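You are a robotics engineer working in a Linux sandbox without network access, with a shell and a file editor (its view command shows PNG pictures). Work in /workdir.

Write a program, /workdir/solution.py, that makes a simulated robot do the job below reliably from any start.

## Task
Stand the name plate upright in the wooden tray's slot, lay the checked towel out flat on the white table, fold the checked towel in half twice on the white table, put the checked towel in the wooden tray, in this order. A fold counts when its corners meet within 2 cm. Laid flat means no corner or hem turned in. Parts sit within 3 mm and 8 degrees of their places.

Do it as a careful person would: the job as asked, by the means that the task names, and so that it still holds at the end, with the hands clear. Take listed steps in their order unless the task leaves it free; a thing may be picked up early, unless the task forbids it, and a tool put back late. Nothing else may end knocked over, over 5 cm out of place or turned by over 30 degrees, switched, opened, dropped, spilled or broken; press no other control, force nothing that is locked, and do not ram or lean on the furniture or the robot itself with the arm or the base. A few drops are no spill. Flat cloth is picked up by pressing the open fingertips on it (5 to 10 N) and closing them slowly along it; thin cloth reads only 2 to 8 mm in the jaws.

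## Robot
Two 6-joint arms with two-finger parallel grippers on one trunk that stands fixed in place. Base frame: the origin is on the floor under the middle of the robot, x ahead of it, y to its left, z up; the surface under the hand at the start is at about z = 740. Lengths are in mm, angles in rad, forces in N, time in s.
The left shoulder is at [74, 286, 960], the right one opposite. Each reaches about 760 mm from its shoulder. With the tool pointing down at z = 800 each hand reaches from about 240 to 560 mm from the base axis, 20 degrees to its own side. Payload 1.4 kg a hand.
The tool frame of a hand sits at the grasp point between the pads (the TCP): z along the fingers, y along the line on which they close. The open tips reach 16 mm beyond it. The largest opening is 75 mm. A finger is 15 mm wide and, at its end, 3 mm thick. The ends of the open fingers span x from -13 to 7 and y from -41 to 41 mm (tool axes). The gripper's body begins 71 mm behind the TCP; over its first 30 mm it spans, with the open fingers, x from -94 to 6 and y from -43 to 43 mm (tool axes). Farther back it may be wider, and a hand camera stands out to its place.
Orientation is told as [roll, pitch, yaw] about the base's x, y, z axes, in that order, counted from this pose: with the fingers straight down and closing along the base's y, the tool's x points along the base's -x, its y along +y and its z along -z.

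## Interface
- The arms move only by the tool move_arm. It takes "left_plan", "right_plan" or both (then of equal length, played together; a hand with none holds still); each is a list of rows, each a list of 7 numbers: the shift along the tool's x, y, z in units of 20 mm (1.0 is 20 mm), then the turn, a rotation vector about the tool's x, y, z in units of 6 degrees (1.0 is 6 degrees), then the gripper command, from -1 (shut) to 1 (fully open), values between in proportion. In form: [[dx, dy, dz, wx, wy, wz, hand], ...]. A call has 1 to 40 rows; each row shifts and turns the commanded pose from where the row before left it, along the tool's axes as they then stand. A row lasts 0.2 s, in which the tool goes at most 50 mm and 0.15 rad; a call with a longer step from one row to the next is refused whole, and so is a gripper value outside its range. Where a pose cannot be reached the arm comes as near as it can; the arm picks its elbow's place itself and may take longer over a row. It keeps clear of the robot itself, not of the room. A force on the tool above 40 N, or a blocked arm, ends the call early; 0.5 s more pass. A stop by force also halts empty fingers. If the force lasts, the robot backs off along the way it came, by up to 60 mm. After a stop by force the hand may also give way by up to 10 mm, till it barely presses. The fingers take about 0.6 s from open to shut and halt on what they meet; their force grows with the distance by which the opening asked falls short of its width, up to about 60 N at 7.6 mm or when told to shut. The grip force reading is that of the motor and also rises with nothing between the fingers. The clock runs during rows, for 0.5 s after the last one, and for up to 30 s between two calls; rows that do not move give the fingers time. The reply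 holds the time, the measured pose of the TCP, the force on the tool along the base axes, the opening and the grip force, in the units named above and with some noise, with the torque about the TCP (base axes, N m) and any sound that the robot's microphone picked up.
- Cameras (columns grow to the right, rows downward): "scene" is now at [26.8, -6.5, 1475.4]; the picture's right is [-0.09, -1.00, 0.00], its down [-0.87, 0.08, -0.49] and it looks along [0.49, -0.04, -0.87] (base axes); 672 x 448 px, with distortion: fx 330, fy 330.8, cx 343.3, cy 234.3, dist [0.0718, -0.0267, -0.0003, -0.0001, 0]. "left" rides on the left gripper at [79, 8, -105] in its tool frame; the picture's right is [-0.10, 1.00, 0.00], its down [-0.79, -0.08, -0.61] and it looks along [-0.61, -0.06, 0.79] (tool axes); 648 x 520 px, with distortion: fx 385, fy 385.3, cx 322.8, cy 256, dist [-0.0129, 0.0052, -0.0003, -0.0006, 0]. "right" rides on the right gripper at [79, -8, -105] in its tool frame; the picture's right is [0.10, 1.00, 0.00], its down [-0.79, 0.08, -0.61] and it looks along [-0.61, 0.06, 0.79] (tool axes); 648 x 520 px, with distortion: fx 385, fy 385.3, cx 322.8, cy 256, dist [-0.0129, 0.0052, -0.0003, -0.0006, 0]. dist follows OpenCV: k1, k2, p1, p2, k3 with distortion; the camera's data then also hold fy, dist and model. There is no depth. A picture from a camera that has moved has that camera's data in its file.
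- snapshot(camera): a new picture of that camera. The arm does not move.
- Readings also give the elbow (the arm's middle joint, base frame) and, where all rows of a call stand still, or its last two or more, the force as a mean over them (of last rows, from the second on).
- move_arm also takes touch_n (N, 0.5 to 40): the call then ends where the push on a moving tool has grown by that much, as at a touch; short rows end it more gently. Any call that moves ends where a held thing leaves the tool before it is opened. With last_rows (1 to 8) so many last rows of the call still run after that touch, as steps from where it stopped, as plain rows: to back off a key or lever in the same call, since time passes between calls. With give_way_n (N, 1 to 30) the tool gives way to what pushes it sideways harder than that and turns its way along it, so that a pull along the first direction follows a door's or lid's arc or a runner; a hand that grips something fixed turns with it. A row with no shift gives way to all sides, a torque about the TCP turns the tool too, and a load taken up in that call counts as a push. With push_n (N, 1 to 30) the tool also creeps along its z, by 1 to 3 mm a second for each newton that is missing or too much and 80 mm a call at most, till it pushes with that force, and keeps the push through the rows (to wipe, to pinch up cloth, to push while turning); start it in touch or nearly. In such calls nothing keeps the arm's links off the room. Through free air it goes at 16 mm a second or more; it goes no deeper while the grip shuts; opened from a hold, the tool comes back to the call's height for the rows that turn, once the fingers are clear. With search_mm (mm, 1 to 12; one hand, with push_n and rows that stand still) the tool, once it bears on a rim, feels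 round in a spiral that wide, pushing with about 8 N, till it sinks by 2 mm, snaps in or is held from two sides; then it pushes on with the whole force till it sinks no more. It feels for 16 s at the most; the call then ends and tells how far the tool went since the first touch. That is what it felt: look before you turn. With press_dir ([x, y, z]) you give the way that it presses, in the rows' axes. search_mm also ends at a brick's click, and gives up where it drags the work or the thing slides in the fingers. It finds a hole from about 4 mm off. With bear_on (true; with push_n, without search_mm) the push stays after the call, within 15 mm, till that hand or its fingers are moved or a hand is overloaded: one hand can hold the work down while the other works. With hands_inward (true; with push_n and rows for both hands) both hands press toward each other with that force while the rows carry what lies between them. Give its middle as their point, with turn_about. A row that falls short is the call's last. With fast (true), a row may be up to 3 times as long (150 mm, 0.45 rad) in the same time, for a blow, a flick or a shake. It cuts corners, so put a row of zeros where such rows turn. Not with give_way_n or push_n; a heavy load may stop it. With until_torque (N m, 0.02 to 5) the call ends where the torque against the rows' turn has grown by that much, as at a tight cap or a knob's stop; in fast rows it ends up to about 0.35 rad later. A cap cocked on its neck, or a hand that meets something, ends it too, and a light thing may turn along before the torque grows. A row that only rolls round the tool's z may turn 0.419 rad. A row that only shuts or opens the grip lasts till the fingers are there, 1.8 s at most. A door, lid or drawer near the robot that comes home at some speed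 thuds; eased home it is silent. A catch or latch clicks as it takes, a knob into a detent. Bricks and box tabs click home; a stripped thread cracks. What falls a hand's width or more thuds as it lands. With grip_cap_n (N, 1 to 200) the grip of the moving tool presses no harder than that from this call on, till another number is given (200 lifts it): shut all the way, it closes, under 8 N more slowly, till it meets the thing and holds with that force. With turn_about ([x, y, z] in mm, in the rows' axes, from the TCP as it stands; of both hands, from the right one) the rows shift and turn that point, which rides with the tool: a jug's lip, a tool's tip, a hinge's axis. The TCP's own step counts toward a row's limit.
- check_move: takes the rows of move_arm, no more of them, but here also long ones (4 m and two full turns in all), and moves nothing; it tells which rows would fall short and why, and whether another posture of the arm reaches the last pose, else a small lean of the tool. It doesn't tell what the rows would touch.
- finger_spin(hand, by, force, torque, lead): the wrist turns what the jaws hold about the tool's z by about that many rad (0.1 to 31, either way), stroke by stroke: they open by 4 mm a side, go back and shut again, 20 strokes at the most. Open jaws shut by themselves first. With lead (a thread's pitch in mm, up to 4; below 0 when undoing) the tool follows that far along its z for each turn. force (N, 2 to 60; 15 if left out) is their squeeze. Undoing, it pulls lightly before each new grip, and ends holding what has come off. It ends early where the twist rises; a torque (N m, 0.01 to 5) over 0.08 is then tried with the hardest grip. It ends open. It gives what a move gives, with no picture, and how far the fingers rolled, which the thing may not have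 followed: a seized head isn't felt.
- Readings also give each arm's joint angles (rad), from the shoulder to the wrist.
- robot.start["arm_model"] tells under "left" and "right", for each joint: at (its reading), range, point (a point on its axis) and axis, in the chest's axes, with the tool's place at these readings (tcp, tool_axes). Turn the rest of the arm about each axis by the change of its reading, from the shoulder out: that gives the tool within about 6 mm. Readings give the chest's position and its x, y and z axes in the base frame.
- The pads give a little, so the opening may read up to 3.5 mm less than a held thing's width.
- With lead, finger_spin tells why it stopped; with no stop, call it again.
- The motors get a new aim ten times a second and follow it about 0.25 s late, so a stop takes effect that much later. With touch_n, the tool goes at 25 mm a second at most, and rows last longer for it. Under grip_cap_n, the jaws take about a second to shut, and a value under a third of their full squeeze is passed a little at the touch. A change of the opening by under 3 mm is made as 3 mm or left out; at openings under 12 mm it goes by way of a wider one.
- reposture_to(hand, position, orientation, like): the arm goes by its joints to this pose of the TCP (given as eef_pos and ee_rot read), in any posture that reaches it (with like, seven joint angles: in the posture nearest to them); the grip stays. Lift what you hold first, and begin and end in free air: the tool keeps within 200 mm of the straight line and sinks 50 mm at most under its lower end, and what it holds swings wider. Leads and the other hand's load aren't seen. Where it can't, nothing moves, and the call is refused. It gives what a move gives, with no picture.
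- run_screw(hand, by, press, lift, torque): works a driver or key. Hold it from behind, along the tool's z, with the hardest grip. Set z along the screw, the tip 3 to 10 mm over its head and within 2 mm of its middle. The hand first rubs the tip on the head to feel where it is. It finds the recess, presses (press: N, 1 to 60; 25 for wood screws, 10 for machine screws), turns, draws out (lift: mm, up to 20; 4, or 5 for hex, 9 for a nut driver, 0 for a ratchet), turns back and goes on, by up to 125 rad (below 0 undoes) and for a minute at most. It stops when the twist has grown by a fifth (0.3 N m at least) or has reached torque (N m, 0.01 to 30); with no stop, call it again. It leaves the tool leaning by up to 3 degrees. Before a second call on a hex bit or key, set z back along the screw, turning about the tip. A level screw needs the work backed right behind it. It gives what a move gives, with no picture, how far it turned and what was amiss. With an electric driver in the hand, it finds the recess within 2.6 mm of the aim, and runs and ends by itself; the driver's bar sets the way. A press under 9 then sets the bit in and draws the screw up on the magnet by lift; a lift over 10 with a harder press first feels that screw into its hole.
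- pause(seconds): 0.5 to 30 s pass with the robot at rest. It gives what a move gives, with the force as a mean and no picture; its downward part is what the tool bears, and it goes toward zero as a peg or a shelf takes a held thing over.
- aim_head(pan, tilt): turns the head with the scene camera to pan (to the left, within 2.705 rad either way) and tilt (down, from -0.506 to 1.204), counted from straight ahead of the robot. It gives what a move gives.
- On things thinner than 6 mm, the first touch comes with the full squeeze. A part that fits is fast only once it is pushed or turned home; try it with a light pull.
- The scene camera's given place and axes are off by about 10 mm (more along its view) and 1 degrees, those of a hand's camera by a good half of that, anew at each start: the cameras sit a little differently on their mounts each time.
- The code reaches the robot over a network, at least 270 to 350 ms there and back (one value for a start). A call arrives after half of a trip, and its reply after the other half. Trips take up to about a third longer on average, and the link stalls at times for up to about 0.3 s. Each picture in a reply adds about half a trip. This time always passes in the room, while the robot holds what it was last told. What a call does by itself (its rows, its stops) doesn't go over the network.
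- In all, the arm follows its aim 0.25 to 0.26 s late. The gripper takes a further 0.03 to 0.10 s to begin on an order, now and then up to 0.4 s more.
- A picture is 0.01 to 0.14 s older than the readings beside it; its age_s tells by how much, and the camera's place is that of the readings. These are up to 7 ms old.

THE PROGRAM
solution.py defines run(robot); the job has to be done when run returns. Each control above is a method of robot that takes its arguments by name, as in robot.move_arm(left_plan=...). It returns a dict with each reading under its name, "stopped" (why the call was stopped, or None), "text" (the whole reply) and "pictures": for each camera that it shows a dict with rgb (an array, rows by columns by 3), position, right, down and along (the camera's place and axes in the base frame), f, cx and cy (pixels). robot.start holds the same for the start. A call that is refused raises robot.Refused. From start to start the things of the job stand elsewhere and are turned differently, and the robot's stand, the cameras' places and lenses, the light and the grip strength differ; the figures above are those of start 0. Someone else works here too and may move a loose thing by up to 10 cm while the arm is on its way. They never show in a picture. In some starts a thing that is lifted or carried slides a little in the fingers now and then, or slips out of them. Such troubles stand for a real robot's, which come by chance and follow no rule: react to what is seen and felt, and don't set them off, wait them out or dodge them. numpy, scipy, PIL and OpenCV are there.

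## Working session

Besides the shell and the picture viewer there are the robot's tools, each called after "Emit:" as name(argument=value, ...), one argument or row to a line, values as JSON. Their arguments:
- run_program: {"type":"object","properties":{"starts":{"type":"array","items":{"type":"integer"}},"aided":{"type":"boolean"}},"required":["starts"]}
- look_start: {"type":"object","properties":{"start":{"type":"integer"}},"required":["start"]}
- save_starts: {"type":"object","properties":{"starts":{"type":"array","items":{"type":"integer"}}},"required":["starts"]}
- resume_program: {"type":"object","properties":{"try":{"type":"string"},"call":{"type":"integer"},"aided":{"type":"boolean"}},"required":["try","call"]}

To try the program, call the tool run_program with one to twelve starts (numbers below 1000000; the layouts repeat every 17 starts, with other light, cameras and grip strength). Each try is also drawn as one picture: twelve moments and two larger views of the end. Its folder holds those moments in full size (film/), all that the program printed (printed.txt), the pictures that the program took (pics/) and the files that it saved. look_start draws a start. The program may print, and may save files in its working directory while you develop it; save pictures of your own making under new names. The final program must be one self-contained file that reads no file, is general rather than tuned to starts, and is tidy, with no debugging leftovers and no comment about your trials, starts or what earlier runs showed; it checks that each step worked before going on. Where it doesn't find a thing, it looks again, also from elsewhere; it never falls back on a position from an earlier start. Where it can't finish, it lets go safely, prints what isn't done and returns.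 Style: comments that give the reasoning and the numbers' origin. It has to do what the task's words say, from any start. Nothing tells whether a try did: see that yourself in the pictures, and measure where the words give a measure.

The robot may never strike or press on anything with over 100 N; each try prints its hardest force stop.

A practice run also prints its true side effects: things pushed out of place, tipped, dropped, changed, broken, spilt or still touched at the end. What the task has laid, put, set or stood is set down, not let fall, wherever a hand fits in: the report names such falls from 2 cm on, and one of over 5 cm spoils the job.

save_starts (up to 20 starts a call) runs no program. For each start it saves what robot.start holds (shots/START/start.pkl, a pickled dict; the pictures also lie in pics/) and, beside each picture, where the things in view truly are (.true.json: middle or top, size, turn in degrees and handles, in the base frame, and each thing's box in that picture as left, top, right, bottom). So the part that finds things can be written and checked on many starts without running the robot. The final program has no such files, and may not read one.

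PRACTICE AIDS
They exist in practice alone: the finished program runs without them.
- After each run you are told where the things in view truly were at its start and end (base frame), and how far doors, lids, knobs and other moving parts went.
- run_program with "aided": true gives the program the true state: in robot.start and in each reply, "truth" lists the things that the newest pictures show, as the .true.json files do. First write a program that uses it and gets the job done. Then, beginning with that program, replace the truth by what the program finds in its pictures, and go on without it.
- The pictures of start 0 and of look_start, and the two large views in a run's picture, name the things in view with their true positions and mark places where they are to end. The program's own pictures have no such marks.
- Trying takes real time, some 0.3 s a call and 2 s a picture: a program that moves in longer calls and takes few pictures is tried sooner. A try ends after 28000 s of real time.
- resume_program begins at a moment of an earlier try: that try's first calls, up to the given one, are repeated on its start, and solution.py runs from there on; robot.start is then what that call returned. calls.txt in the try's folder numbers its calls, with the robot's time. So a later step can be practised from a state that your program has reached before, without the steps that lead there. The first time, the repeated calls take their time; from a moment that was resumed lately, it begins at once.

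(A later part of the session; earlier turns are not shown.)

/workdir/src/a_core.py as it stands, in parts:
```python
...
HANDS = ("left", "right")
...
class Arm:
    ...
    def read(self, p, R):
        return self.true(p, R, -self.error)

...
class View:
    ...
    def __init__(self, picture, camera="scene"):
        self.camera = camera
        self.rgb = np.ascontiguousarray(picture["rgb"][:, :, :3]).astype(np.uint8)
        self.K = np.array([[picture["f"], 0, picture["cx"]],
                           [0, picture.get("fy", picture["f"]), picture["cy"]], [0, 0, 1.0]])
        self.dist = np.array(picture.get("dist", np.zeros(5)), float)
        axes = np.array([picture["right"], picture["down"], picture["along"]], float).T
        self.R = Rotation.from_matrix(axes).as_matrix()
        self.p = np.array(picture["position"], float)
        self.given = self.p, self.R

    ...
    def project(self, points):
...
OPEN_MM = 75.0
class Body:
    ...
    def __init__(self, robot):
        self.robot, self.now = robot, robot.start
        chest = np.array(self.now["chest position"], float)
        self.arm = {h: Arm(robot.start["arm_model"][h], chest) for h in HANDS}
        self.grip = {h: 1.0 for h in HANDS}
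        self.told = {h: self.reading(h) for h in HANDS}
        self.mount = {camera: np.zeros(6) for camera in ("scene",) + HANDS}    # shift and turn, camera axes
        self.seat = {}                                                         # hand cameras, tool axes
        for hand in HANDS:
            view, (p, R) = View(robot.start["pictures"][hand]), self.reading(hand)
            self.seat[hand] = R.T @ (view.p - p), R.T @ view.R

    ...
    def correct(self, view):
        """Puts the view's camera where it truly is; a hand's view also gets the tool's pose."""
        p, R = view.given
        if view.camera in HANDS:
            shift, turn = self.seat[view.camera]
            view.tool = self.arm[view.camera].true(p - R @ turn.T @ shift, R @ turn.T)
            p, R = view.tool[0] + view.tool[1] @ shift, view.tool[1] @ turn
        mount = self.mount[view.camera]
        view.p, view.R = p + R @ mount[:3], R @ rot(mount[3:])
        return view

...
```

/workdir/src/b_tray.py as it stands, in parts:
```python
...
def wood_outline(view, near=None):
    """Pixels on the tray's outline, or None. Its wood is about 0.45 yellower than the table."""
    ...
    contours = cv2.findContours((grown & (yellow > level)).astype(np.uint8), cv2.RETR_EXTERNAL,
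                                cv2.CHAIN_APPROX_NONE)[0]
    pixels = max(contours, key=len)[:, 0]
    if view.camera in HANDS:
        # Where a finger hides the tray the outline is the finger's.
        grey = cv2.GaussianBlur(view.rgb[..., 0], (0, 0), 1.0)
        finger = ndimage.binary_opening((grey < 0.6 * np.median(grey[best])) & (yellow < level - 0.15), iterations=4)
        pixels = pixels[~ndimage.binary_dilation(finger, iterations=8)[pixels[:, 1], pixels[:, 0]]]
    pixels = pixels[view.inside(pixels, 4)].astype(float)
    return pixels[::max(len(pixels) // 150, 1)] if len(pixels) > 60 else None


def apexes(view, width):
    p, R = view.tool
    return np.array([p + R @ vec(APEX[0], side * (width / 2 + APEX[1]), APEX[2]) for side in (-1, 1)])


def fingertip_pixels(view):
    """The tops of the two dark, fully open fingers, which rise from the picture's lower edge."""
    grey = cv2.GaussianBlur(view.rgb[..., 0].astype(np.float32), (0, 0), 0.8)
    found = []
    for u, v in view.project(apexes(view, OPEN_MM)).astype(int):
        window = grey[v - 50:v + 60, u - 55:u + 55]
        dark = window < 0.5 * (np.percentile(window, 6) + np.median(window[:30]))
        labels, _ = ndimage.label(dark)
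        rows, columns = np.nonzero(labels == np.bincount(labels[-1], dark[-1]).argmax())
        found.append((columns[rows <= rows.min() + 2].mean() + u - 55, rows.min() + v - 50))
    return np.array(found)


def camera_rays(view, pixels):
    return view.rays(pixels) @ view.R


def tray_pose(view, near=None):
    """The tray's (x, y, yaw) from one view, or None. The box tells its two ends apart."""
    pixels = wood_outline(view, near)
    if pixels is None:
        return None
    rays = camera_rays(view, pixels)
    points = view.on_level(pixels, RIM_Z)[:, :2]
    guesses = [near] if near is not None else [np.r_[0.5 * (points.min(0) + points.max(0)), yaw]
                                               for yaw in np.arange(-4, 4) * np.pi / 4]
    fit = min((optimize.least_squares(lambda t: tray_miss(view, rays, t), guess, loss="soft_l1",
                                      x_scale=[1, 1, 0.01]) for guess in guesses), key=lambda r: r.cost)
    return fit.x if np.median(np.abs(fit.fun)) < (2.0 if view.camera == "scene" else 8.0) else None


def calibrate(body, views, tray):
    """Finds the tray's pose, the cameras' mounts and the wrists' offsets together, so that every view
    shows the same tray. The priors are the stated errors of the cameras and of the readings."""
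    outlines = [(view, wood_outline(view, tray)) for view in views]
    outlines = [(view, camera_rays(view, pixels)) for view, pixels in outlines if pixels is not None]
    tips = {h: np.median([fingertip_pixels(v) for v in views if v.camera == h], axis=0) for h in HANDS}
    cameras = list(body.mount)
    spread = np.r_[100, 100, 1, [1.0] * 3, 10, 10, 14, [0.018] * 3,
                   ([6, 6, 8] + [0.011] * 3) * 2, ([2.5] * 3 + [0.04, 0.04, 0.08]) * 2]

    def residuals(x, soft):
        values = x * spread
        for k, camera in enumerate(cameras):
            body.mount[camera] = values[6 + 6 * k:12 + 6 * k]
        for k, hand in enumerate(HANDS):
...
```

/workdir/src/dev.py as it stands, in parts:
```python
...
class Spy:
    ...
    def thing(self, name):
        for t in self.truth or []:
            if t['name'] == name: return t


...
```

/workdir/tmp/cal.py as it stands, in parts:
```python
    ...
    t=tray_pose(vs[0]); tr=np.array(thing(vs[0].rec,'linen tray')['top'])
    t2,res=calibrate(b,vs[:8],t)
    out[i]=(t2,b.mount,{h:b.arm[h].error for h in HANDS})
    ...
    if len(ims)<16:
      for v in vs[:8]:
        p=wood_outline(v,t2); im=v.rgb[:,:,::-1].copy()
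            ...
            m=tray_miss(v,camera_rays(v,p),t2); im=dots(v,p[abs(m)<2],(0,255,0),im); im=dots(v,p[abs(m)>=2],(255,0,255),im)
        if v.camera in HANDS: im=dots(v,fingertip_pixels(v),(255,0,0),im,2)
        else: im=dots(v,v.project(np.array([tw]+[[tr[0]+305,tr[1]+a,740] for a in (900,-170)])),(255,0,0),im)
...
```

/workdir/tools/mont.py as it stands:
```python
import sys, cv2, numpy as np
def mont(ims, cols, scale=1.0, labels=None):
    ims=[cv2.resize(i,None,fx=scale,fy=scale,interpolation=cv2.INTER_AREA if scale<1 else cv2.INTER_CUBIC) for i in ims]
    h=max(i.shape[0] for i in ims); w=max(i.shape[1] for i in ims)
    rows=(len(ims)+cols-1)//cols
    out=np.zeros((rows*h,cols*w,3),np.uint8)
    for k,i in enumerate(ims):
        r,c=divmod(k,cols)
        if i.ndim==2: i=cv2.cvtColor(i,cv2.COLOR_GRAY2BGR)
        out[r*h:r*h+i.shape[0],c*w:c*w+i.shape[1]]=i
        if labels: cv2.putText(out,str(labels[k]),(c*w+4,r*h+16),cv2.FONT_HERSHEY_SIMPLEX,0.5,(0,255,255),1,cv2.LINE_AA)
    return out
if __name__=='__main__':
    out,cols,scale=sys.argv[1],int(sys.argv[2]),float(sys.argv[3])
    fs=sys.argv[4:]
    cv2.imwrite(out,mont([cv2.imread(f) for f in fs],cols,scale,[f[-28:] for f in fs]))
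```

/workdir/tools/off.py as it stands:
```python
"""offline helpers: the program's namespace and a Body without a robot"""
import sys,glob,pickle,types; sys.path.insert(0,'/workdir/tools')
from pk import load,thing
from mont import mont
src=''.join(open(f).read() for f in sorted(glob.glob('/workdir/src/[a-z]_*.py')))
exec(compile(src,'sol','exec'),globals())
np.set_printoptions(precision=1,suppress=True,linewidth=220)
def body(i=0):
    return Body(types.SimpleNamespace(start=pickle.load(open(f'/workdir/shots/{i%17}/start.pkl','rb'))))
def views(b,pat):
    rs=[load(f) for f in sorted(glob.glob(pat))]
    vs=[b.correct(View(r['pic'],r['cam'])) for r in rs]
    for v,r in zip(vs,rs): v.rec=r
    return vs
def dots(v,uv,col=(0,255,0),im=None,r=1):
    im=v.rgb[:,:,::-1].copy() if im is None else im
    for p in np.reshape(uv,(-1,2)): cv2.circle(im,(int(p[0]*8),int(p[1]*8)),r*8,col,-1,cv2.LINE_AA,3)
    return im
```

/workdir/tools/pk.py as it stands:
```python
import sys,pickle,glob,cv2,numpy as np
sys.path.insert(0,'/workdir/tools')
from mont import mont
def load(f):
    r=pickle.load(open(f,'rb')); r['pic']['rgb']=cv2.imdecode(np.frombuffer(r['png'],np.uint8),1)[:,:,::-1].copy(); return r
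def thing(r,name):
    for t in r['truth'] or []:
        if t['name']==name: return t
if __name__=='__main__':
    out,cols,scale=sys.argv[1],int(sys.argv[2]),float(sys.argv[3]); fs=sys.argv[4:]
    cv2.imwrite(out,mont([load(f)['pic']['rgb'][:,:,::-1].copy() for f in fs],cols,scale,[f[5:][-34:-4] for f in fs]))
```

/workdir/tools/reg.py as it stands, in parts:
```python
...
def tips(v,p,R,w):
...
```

View /workdir/tmp/a.png

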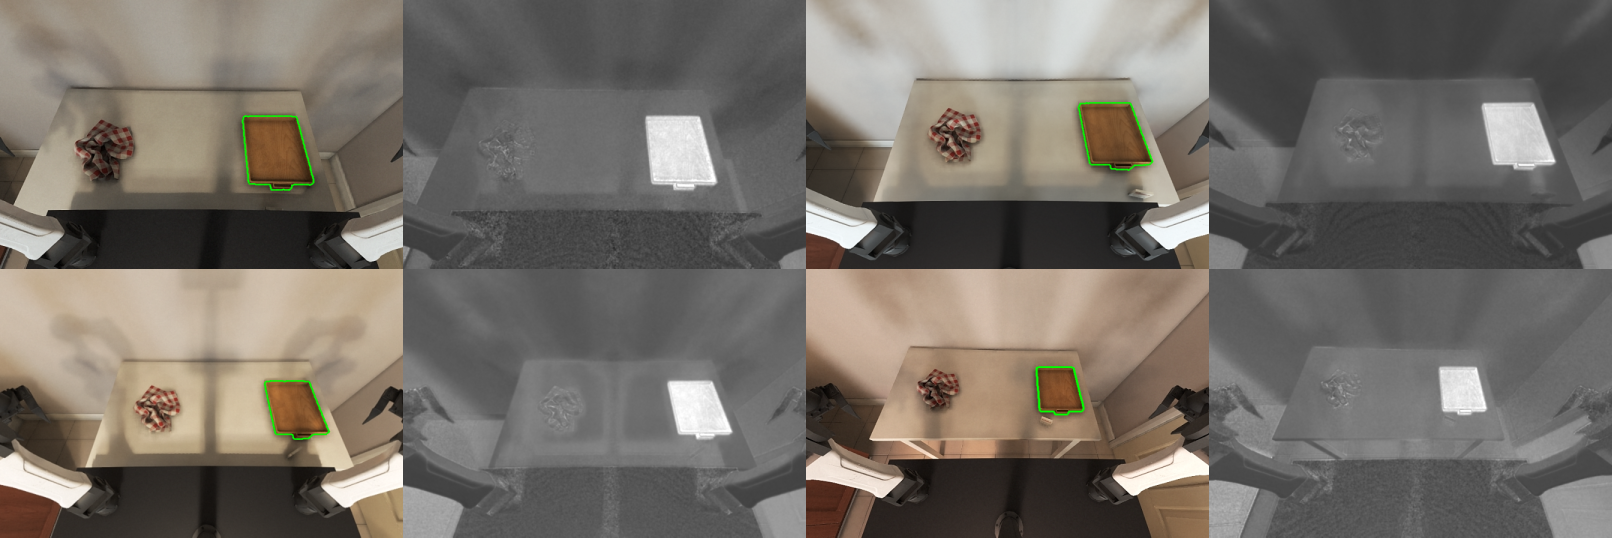

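```bash
cd /workdir; sed -i 's|< (2.0 if view.camera == "scene" else 8.0) else None|< (5.0 if view.camera == "scene" else 8.0) else None|' src/b_tray.py; python tmp/cal.py 11 0 2 3 5 7 8 10 12 15
```

```text
11 t0 [-6.6  9.8] -0.1 t [ 1.7 -8.3] -0.54 [0.7 0.8 0.7 2.7 2.9 1.5 1.  9.1] 4.1s
     [  4.7  -6.4 -14.6   0.3   0.5   0.1] [-1.3  2.9  4.9  0.5  1.7 -4. ] [-0.4  1.  -7.8 -0.7 -0.2  0.1] [-0.2  4.8 -0.2 -0.7  2.1  2.7] [-0.3 -2.7  2.9 -0.3  2.1 -2.2]
0 t0 [14.1  0. ] -0.4 t [ -0.2 -10.5] -1.01 [0.6 0.8 0.9 2.5 3.2 1.9 0.9 3.4] 3.7s
     [ 3.  -1.5 -1.4 -0.6  0.6  0.7] [-0.3 -1.3 23.9  0.7  1.2 -4.3] [ 6.9  7.2  9.7  0.9 -1.3  0.2] [-0.6  4.5 -1.  -0.7  1.8  1.2] [-1.1 -3.5  1.9 -0.6  1.8 -3. ]
2 t0 [11.8 -8.6] -0.1 t [  4. -10.] -0.90 [0.5 0.7 0.8 1.3 1.4 3.8 4.  8.2] 4.0s
     [ -9.3  -0.9 -20.9   0.    0.1   1. ] [ 3.1  5.1 21.  -0.   0.9 -1.6] [ 6.3 10.9  5.7  1.6 -1.5 -0.6] [-0.7  0.7  1.2 -3.   1.5  4.7] [-2.5 -0.8  6.8 -2.3  1.7 -2.4]
3 t0 [-11.7   9.7] -0.4 t [ 0.3 -5.6] -0.31 [1.  1.1 1.2 1.7 1.4 1.1 0.8 1.8] 3.9s
     [-0.9 -9.9  7.   0.2  0.9  0.2] [ 7.3  0.2 11.2 -0.4  1.3 -1.5] [-3.9 -0.4 -0.3 -0.2  0.2  0.2] [-1.4  2.6 -2.3 -1.3  1.6  0.5] [ 0.7  0.4  2.7 -0.1 -0.5 -0.4]
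5 t0 [-5.6  7.2] -0.9 t [ 2.1 -6.6] -0.55 [1.1 1.2 1.2 3.  3.8 2.  0.8 2.1] 3.9s
     [ -8.1  -0.1 -12.1   0.8   0.8   0.5] [ 6.2  3.2 10.1  0.3  1.  -2.9] [ 3.7  5.  -0.   0.4 -1.8  2.8] [-0.1  6.2 -3.1 -1.1  1.4  3.8] [-1.4 -4.7 -1.7 -2.9  1.1 -2.4]
7 t0 [12.2 17.1] -1.0 t [ 1. -1.] 0.09 [1.1 1.1 1.  1.5 1.8 1.6 1.3 2.2] 4.3s
     [ -6.2  -1.5 -12.1  -0.9   1.4  -0.5] [-5.2 -0.9  3.   0.2  0.3 -0.2] [ 6.2 -4.9 -3.6  0.1  1.   0.2] [-0.   0.7  3.9 -2.9  2.6 -0.6] [ 0.4  0.8  3.3 -0.5 -2.   1.8]
8 t0 [16.5 17.5] -0.7 t [ 1.1 -5.6] -0.36 [1.3 1.5 1.6 2.1 2.1 2.3 1.4 1.8] 3.9s
     [ 8.2  3.8  8.9 -0.6  1.2 -0.2] [ 2.   3.2 -0.2 -0.2 -0.6 -0.2] [-5.6  8.2  0.6 -0.3  0.4  0. ] [-0.9  4.9 -5.6  0.1  1.5  0.6] [ 0.1 -2.6  1.8 -3.9  0.5  2.4]
10 t0 [10.4 20. ] 0.1 t [  3.7 -14.8] -0.74 [ 0.6  0.7  0.6  1.9  1.9  2.   1.5 23.1] 4.8s
     [  9.6  -7.  -27.   -0.1   1.1   1.6] [-3.3  1.  -0.3  0.7  2.3 -2.1] [-2.8  9.1 17.7  1.8  2.9 -7.3] [ 2.2  4.7 -0.6  1.1 -0.8  4.7] [-0.4  1.2  3.5 -2.5  4.4  5.5]
12 t0 [-24.  -11.2] 0.1 t [  1.7 -20.2] -1.46 [0.6 0.7 0.7 2.6 2.9 3.5 1.8 5.6] 4.5s
     [ -1.7 -19.1   1.3   0.9   0.3   1.4] [ 7.1  1.  24.  -0.5  1.5 -3.5] [ 4.2  8.8 10.3  1.3 -0.7  0.5] [ 1.2  8.6 -4.2  3.1 -1.5  6.5] [-2.7 -6.1  2.2 -2.5  2.5  1.4]
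15 t0 [-22.   -5.1] -0.2 t [ 1.6 -5.8] -0.56 [1.2 1.3 1.3 1.4 1.2 1.5 1.1 2.2] 4.0s
     [-0.5 -7.5 11.2  1.1  0.1  0.3] [ 3.   0.6 -0.7  0.2 -0.2  0.1] [11.3  7.7  6.3 -0.  -2.2  1.7] [ 0.5  1.3 -0.8 -1.6  0.8  0.9] [-0.3 -0.9  0.3 -1.  -0.4 -3. ]
```

View /workdir/tmp/a.png

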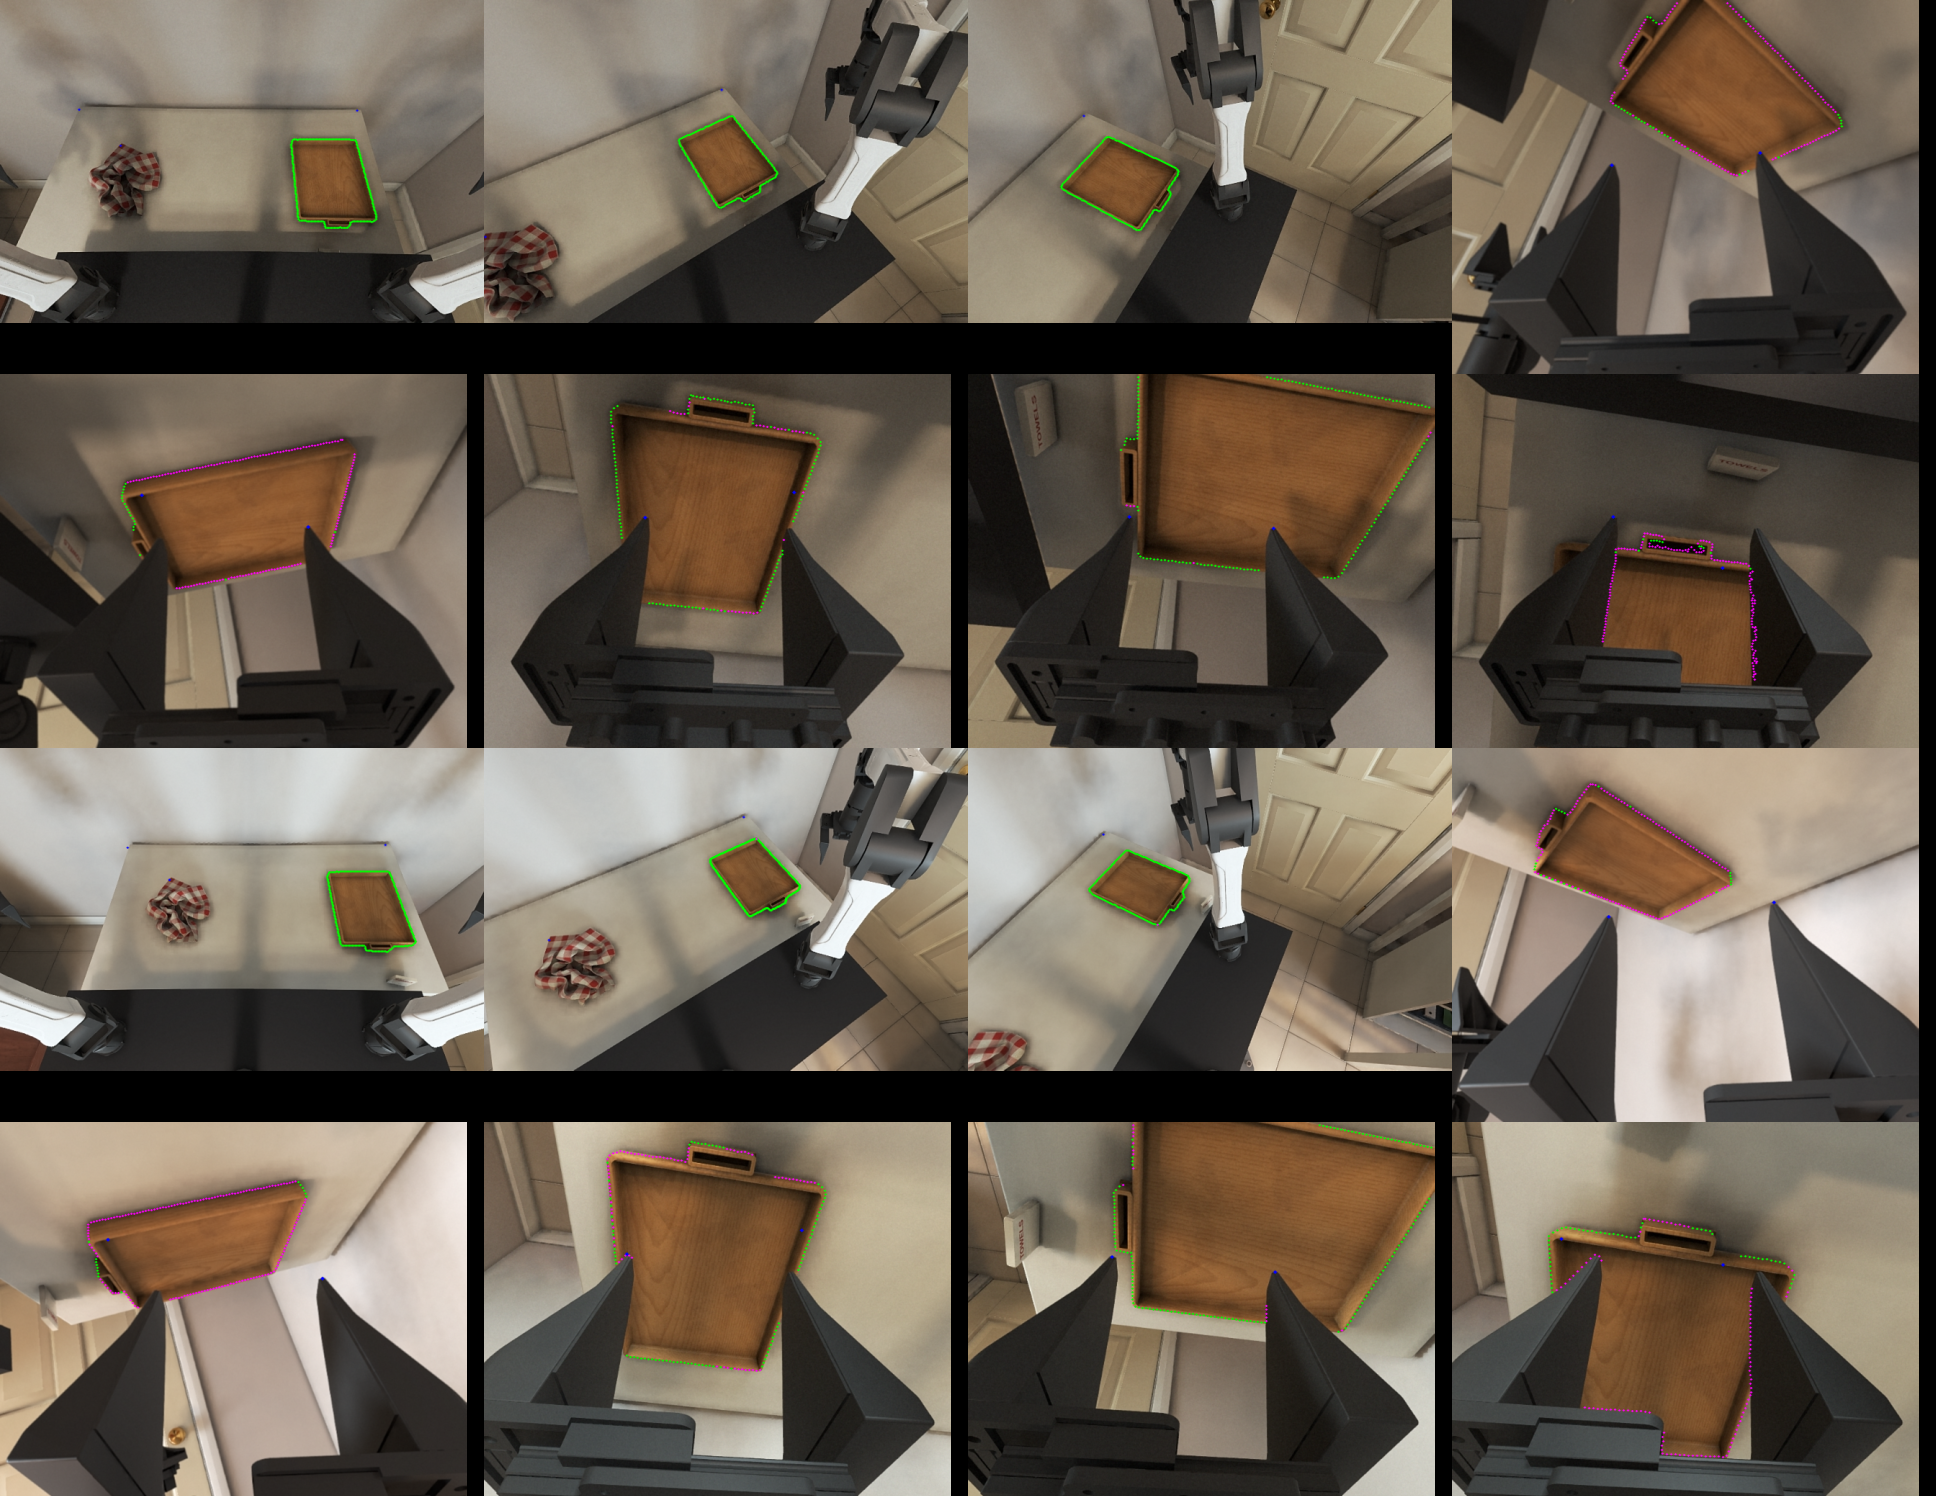

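```bash
cd /workdir; python - <<'P'
s=open('src/b_tray.py').read()
a=s.index('    if view.camera in HANDS:\n        # Where a finger'); b=s.index('    pixels = pixels[view.inside')
s=s[:a]+'''    if view.hidden is not None:
        pixels = pixels[~view.hidden[pixels[:, 1], pixels[:, 0]]]
'''+s[b:]
a=s.index('def fingertip_pixels'); b=s.index('def camera_rays')
s=s[:a]+'''def find_fingers(views):
    """The fully open fingers are what stays dark in all views of a hand; they rise from the
    picture's lower edge. Returns the pixels of their tops and a generous mask."""
    grey = np.max([cv2.GaussianBlur(v.rgb[..., 0].astype(np.float32), (0, 0), 0.8) for v in views], axis=0)
    tops, levels = [], []
    for u, v in views[0].project(apexes(views[0], OPEN_MM)).astype(int):
        window = grey[v - 50:v + 60, u - 55:u + 55]
        levels.append(0.5 * (np.percentile(window, 6) + np.median(window[:30])))
        labels, _ = ndimage.label(window < levels[-1])
        rows, columns = np.nonzero(labels == np.bincount(labels[-1], labels[-1] > 0).argmax())
        tops.append((columns[rows <= rows.min() + 2].mean() + u - 55, rows.min() + v - 50))
    labels, _ = ndimage.label(grey < max(levels))
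    mask = np.isin(labels, labels[-1][labels[-1] > 0])
    mask[:int(min(top[1] for top in tops))] = False
    return np.array(tops), ndimage.binary_dilation(np.maximum.accumulate(mask), iterations=7)


'''+s[b:]
s=s.replace('''    outlines = [(view, wood_outline(view, tray)) for view in views]
''','''    tips = {}
    for hand in HANDS:
        tips[hand], body.fingers[hand] = find_fingers([v for v in views if v.camera == hand])
    outlines = [(view, wood_outline(body.correct(view), tray)) for view in views]
''')
s=s.replace('''    tips = {h: np.median([fingertip_pixels(v) for v in views if v.camera == h], axis=0) for h in HANDS}
''','')
open('src/b_tray.py','w').write(s)
s=open('src/a_core.py').read()
s=s.replace('''        self.camera = camera
''','''        self.camera, self.hidden, self.tool = camera, None, None
''')
s=s.replace('''        self.seat = {}    ''','''        self.fingers = {}                                                      # what they hide, fully open
        self.seat = {}    ''')
s=s.replace('''            shift, turn = self.seat[view.camera]
''','''            view.hidden = self.fingers.get(view.camera)
            shift, turn = self.seat[view.camera]
''')
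open('src/a_core.py','w').write(s)
s=open('tmp/cal.py').read()
s=s.replace("calibrate(b,vs[:8],t)","calibrate(b,vs[:7]+vs[8:9],t)").replace("im=dots(v,fingertip_pixels(v),(255,0,0),im,2)","im=dots(v,find_fingers([w for w in vs[:9] if w.camera==v.camera])[0],(255,0,0),im,2); im[v.hidden]//=2").replace("for v in vs[:8]","for v in vs[:7]+vs[8:9]")
open('tmp/cal.py','w').write(s)
P
python tmp/cal.py 12 10 11 0 2 3 5 7 8 15
```

```text
12 t0 [-24.  -11.2] 0.1 t [ -3.8 -12. ] -1.19 [1.2 1.3 1.3 2.5 2.4 3.1 2.2 2. ] 3.9s
     [ -1.2 -11.5   9.7   1.    0.1   1.2] [ 5.6  0.4 10.3 -0.2 -0.  -0.1] [-0.9 -2.5  1.7 -0.8  0.4  0.2] [ 1.3  6.5 -3.5  3.2 -1.5  2.5] [-0.9 -5.5  0.4 -0.7  1.2  2.7]
10 t0 [10.4 20. ] 0.1 t [-4.  -8.1] -0.94 [1.4 1.4 1.3 1.6 1.4 2.9 2.7 2. ] 3.2s
     [  8.5   3.6 -16.1   0.1   1.1   1.5] [-2.8 -3.2 -9.   0.1  0.8  0.3] [ 0.6 -3.6  8.1 -0.2 -0.4 -0.2] [ 0.7  4.2 -0.7  2.2 -0.7  2.4] [ 0.6 -4.2  0.6 -0.2  2.2 -1.4]
11 t0 [-6.6  9.8] -0.1 t [-3.1 -6.2] -0.75 [1.2 1.3 1.2 2.  1.5 2.7 2.2 1.5] 3.1s
     [ 4.7 -0.7 -8.9  0.4  0.5  0.2] [ 0.2 -2.7 -3.2 -0.2 -0.5 -0.4] [-0.5  0.7 -8.3 -0.9 -0.2  0.1] [-1.8  1.6  0.4 -0.1  2.2 -1. ] [ 1.4 -2.8  2.1  0.6  1.2 -1.7]
0 t0 [14.1  0. ] -0.4 t [-4.4 -7.1] -1.12 [1.  1.2 1.3 1.8 1.5 2.8 2.5 1.9] 3.3s
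     [ 3.2  2.5  3.4 -0.5  0.5  0.7] [-2.6 -6.2 10.6 -0.1 -0.3 -0.3] [ 5.2  4.4  9.   0.4 -0.6 -0.6] [-1.8  2.7 -2.3 -0.4  2.4 -3.2] [ 0.3 -3.3  1.   0.5  1.5 -1.6]
2 t0 [11.8 -8.6] -0.1 t [-3.  -2.1] -0.68 [1.2 1.4 1.4 1.6 1.  2.3 2.3 1.6] 3.7s
     [ -7.4   5.5 -11.7   0.   -0.1   0.9] [ 1.2  3.5 10.6 -0.7 -0.   0.2] [-0.7  3.7 -9.8 -0.6 -0.5 -0.4] [-2.5  0.3  0.5 -2.1  1.5  2.5] [ 1.1 -1.2  1.1  0.5  0.6 -2. ]
3 t0 [-11.7   9.7] -0.4 t [-4.5 -5.2] -0.68 [1.2 1.4 1.5 1.9 1.1 2.2 2.  1.4] 3.5s
     [-0.4 -6.8 10.4  0.2  1.1  0.4] [ 8.8 -2.1 10.3 -0.7  0.3 -0. ] [-4.5 -0.4 -0.5 -0.4  0.4  0.1] [-1.9  2.1 -1.9 -1.   1.9 -0.9] [ 0.9 -1.   1.6  0.9 -0.8  0.4]
5 t0 [-5.6  7.2] -0.9 t [-2.5 -3.6] -0.64 [1.4 1.5 1.5 2.2 1.6 2.7 2.4 1.5] 3.4s
     [-7.5  3.5 -7.2  0.8  0.8  0.5] [ 4.8  0.4 -2.8 -0.3 -0.2 -0.2] [-0.7 -1.3  0.8 -0.3  0.3 -0.1] [-1.1  3.6 -2.9 -0.4  1.5  0.8] [-0.2 -2.9  0.6 -1.8  1.   1.7]
7 t0 [12.2 17.1] -1.0 t [-0.2 -1.4] -0.06 [1.1 1.2 1.  1.5 1.8 2.  1.7 1.7] 3.6s
     [ -6.3  -0.6 -11.2  -0.8   1.5  -0.5] [-5.1 -0.9  3.   0.2  0.3 -0.2] [ 6.1 -5.2 -3.4  0.1  0.9  0.3] [-0.4  0.5  4.  -2.8  2.7 -0.5] [ 0.5  0.2  2.8 -0.3 -2.1  2. ]
8 t0 [16.5 17.5] -0.7 t [ 1.6 -2.5] -0.23 [1.4 1.6 1.6 2.6 2.6 2.6 1.9 1.7] 3.2s
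     [ 7.3  5.4 10.2 -0.6  1.2 -0.3] [ 2.   3.2 -0.3 -0.2 -0.5 -0.2] [-6.4  8.   0.9 -0.4  0.6  0.1] [-0.8  6.  -6.3  0.1  1.5  0.5] [-0.4 -4.4  0.4 -3.6 -0.3  2.5]
15 t0 [-22.   -5.1] -0.2 t [-0. -5.] -0.62 [1.3 1.4 1.4 1.5 1.3 2.4 2.4 1.9] 2.9s
     [-0.7 -5.7 12.9  1.1  0.1  0.3] [ 3.3  0.4 -1.   0.1 -0.3  0.1] [ 3.5  8.8  6.3  0.2  1.6 -3.3] [-0.1  1.5 -0.9 -1.4  0.8  1. ] [ 0.2 -2.1 -0.2 -0.7 -1.   3.5]
```

View /workdir/tmp/a.png

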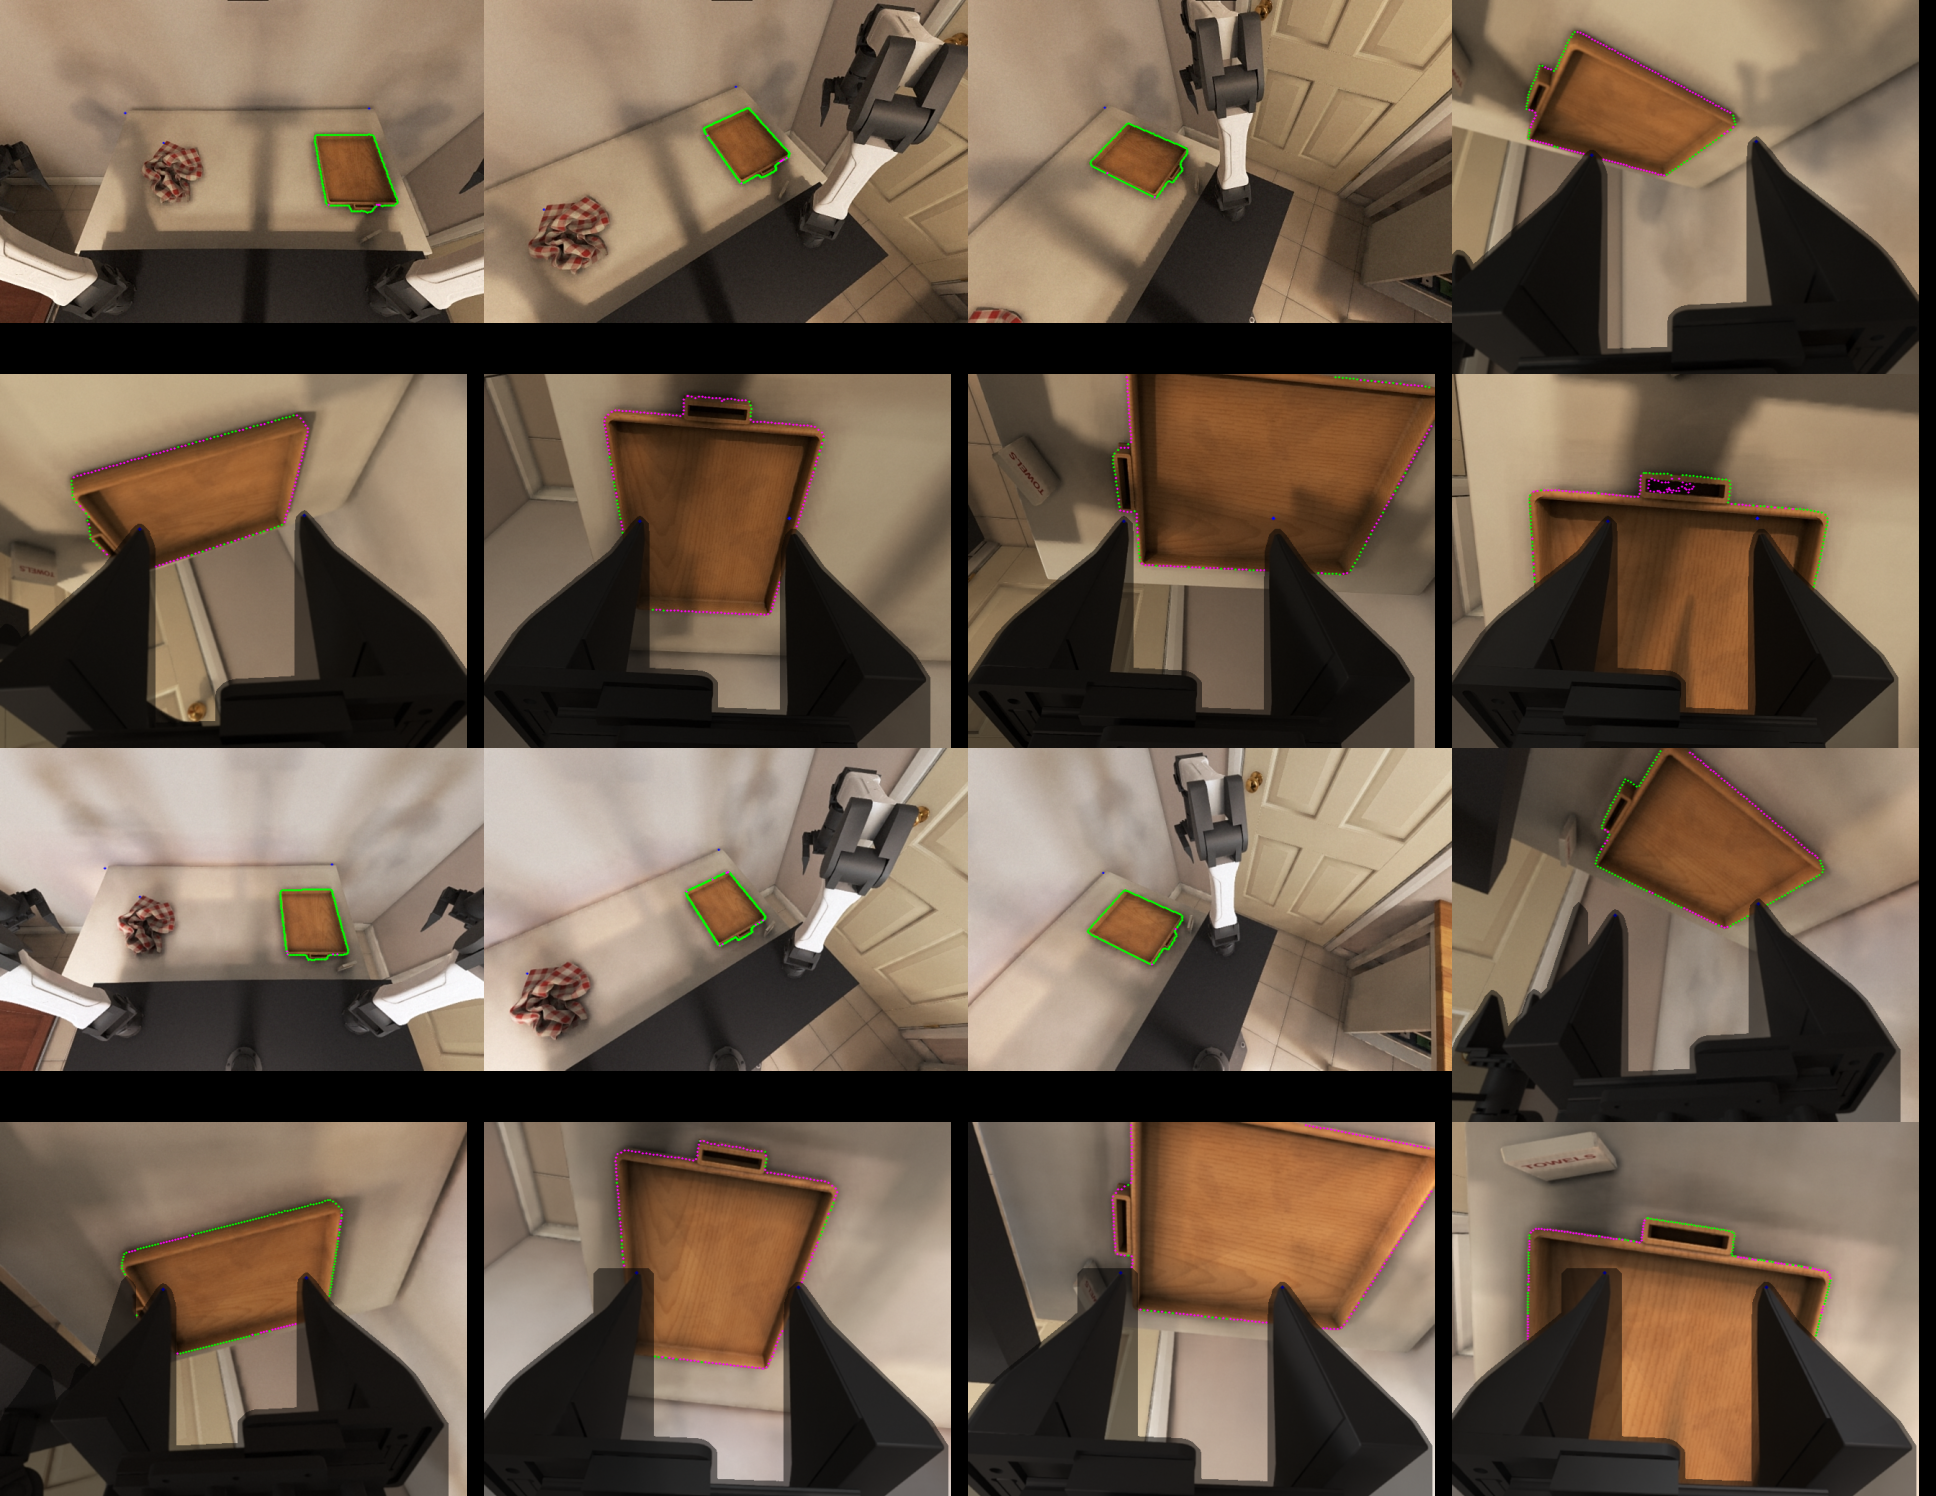

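```bash
cd /workdir; cat > tmp/d.py <<'E'
import sys,time; sys.path.insert(0,'/workdir/tools')
from off import *
ims=[]
for i in (12,10):
    b=body(i); vs=views(b,f'/workdir/runs/024_start{i}/s0*.pkl')
    for k in (0,4,8):
        v=vs[k]; p=wood_outline(v,np.r_[thing(vs[0].rec,'linen tray')['top'][:2],0])
        c={0:p[p[:,1].argmax()]+(-15,-10),4:p[p[:,0].argmin()]+(25,0),8:p[p[:,1].argmin()]+(-10,15)}[k].astype(int); h=40 if k==0 else 55
        Z=8 if k==0 else 6
        im=cv2.resize(np.clip(v.rgb[c[1]-h:c[1]+h,c[0]-h:c[0]+h,::-1]*1.4,0,255).astype(np.uint8),None,fx=Z,fy=Z,interpolation=cv2.INTER_NEAREST)
        for q in p: cv2.circle(im,tuple(((q-c+h+0.5)*Z).astype(int)),2,(0,255,0),-1)
        ims.append(im)
cv2.imwrite('/workdir/tmp/a.png',mont(ims,3,0.85))
E
python tmp/d.py
```

```text
(no output)
```

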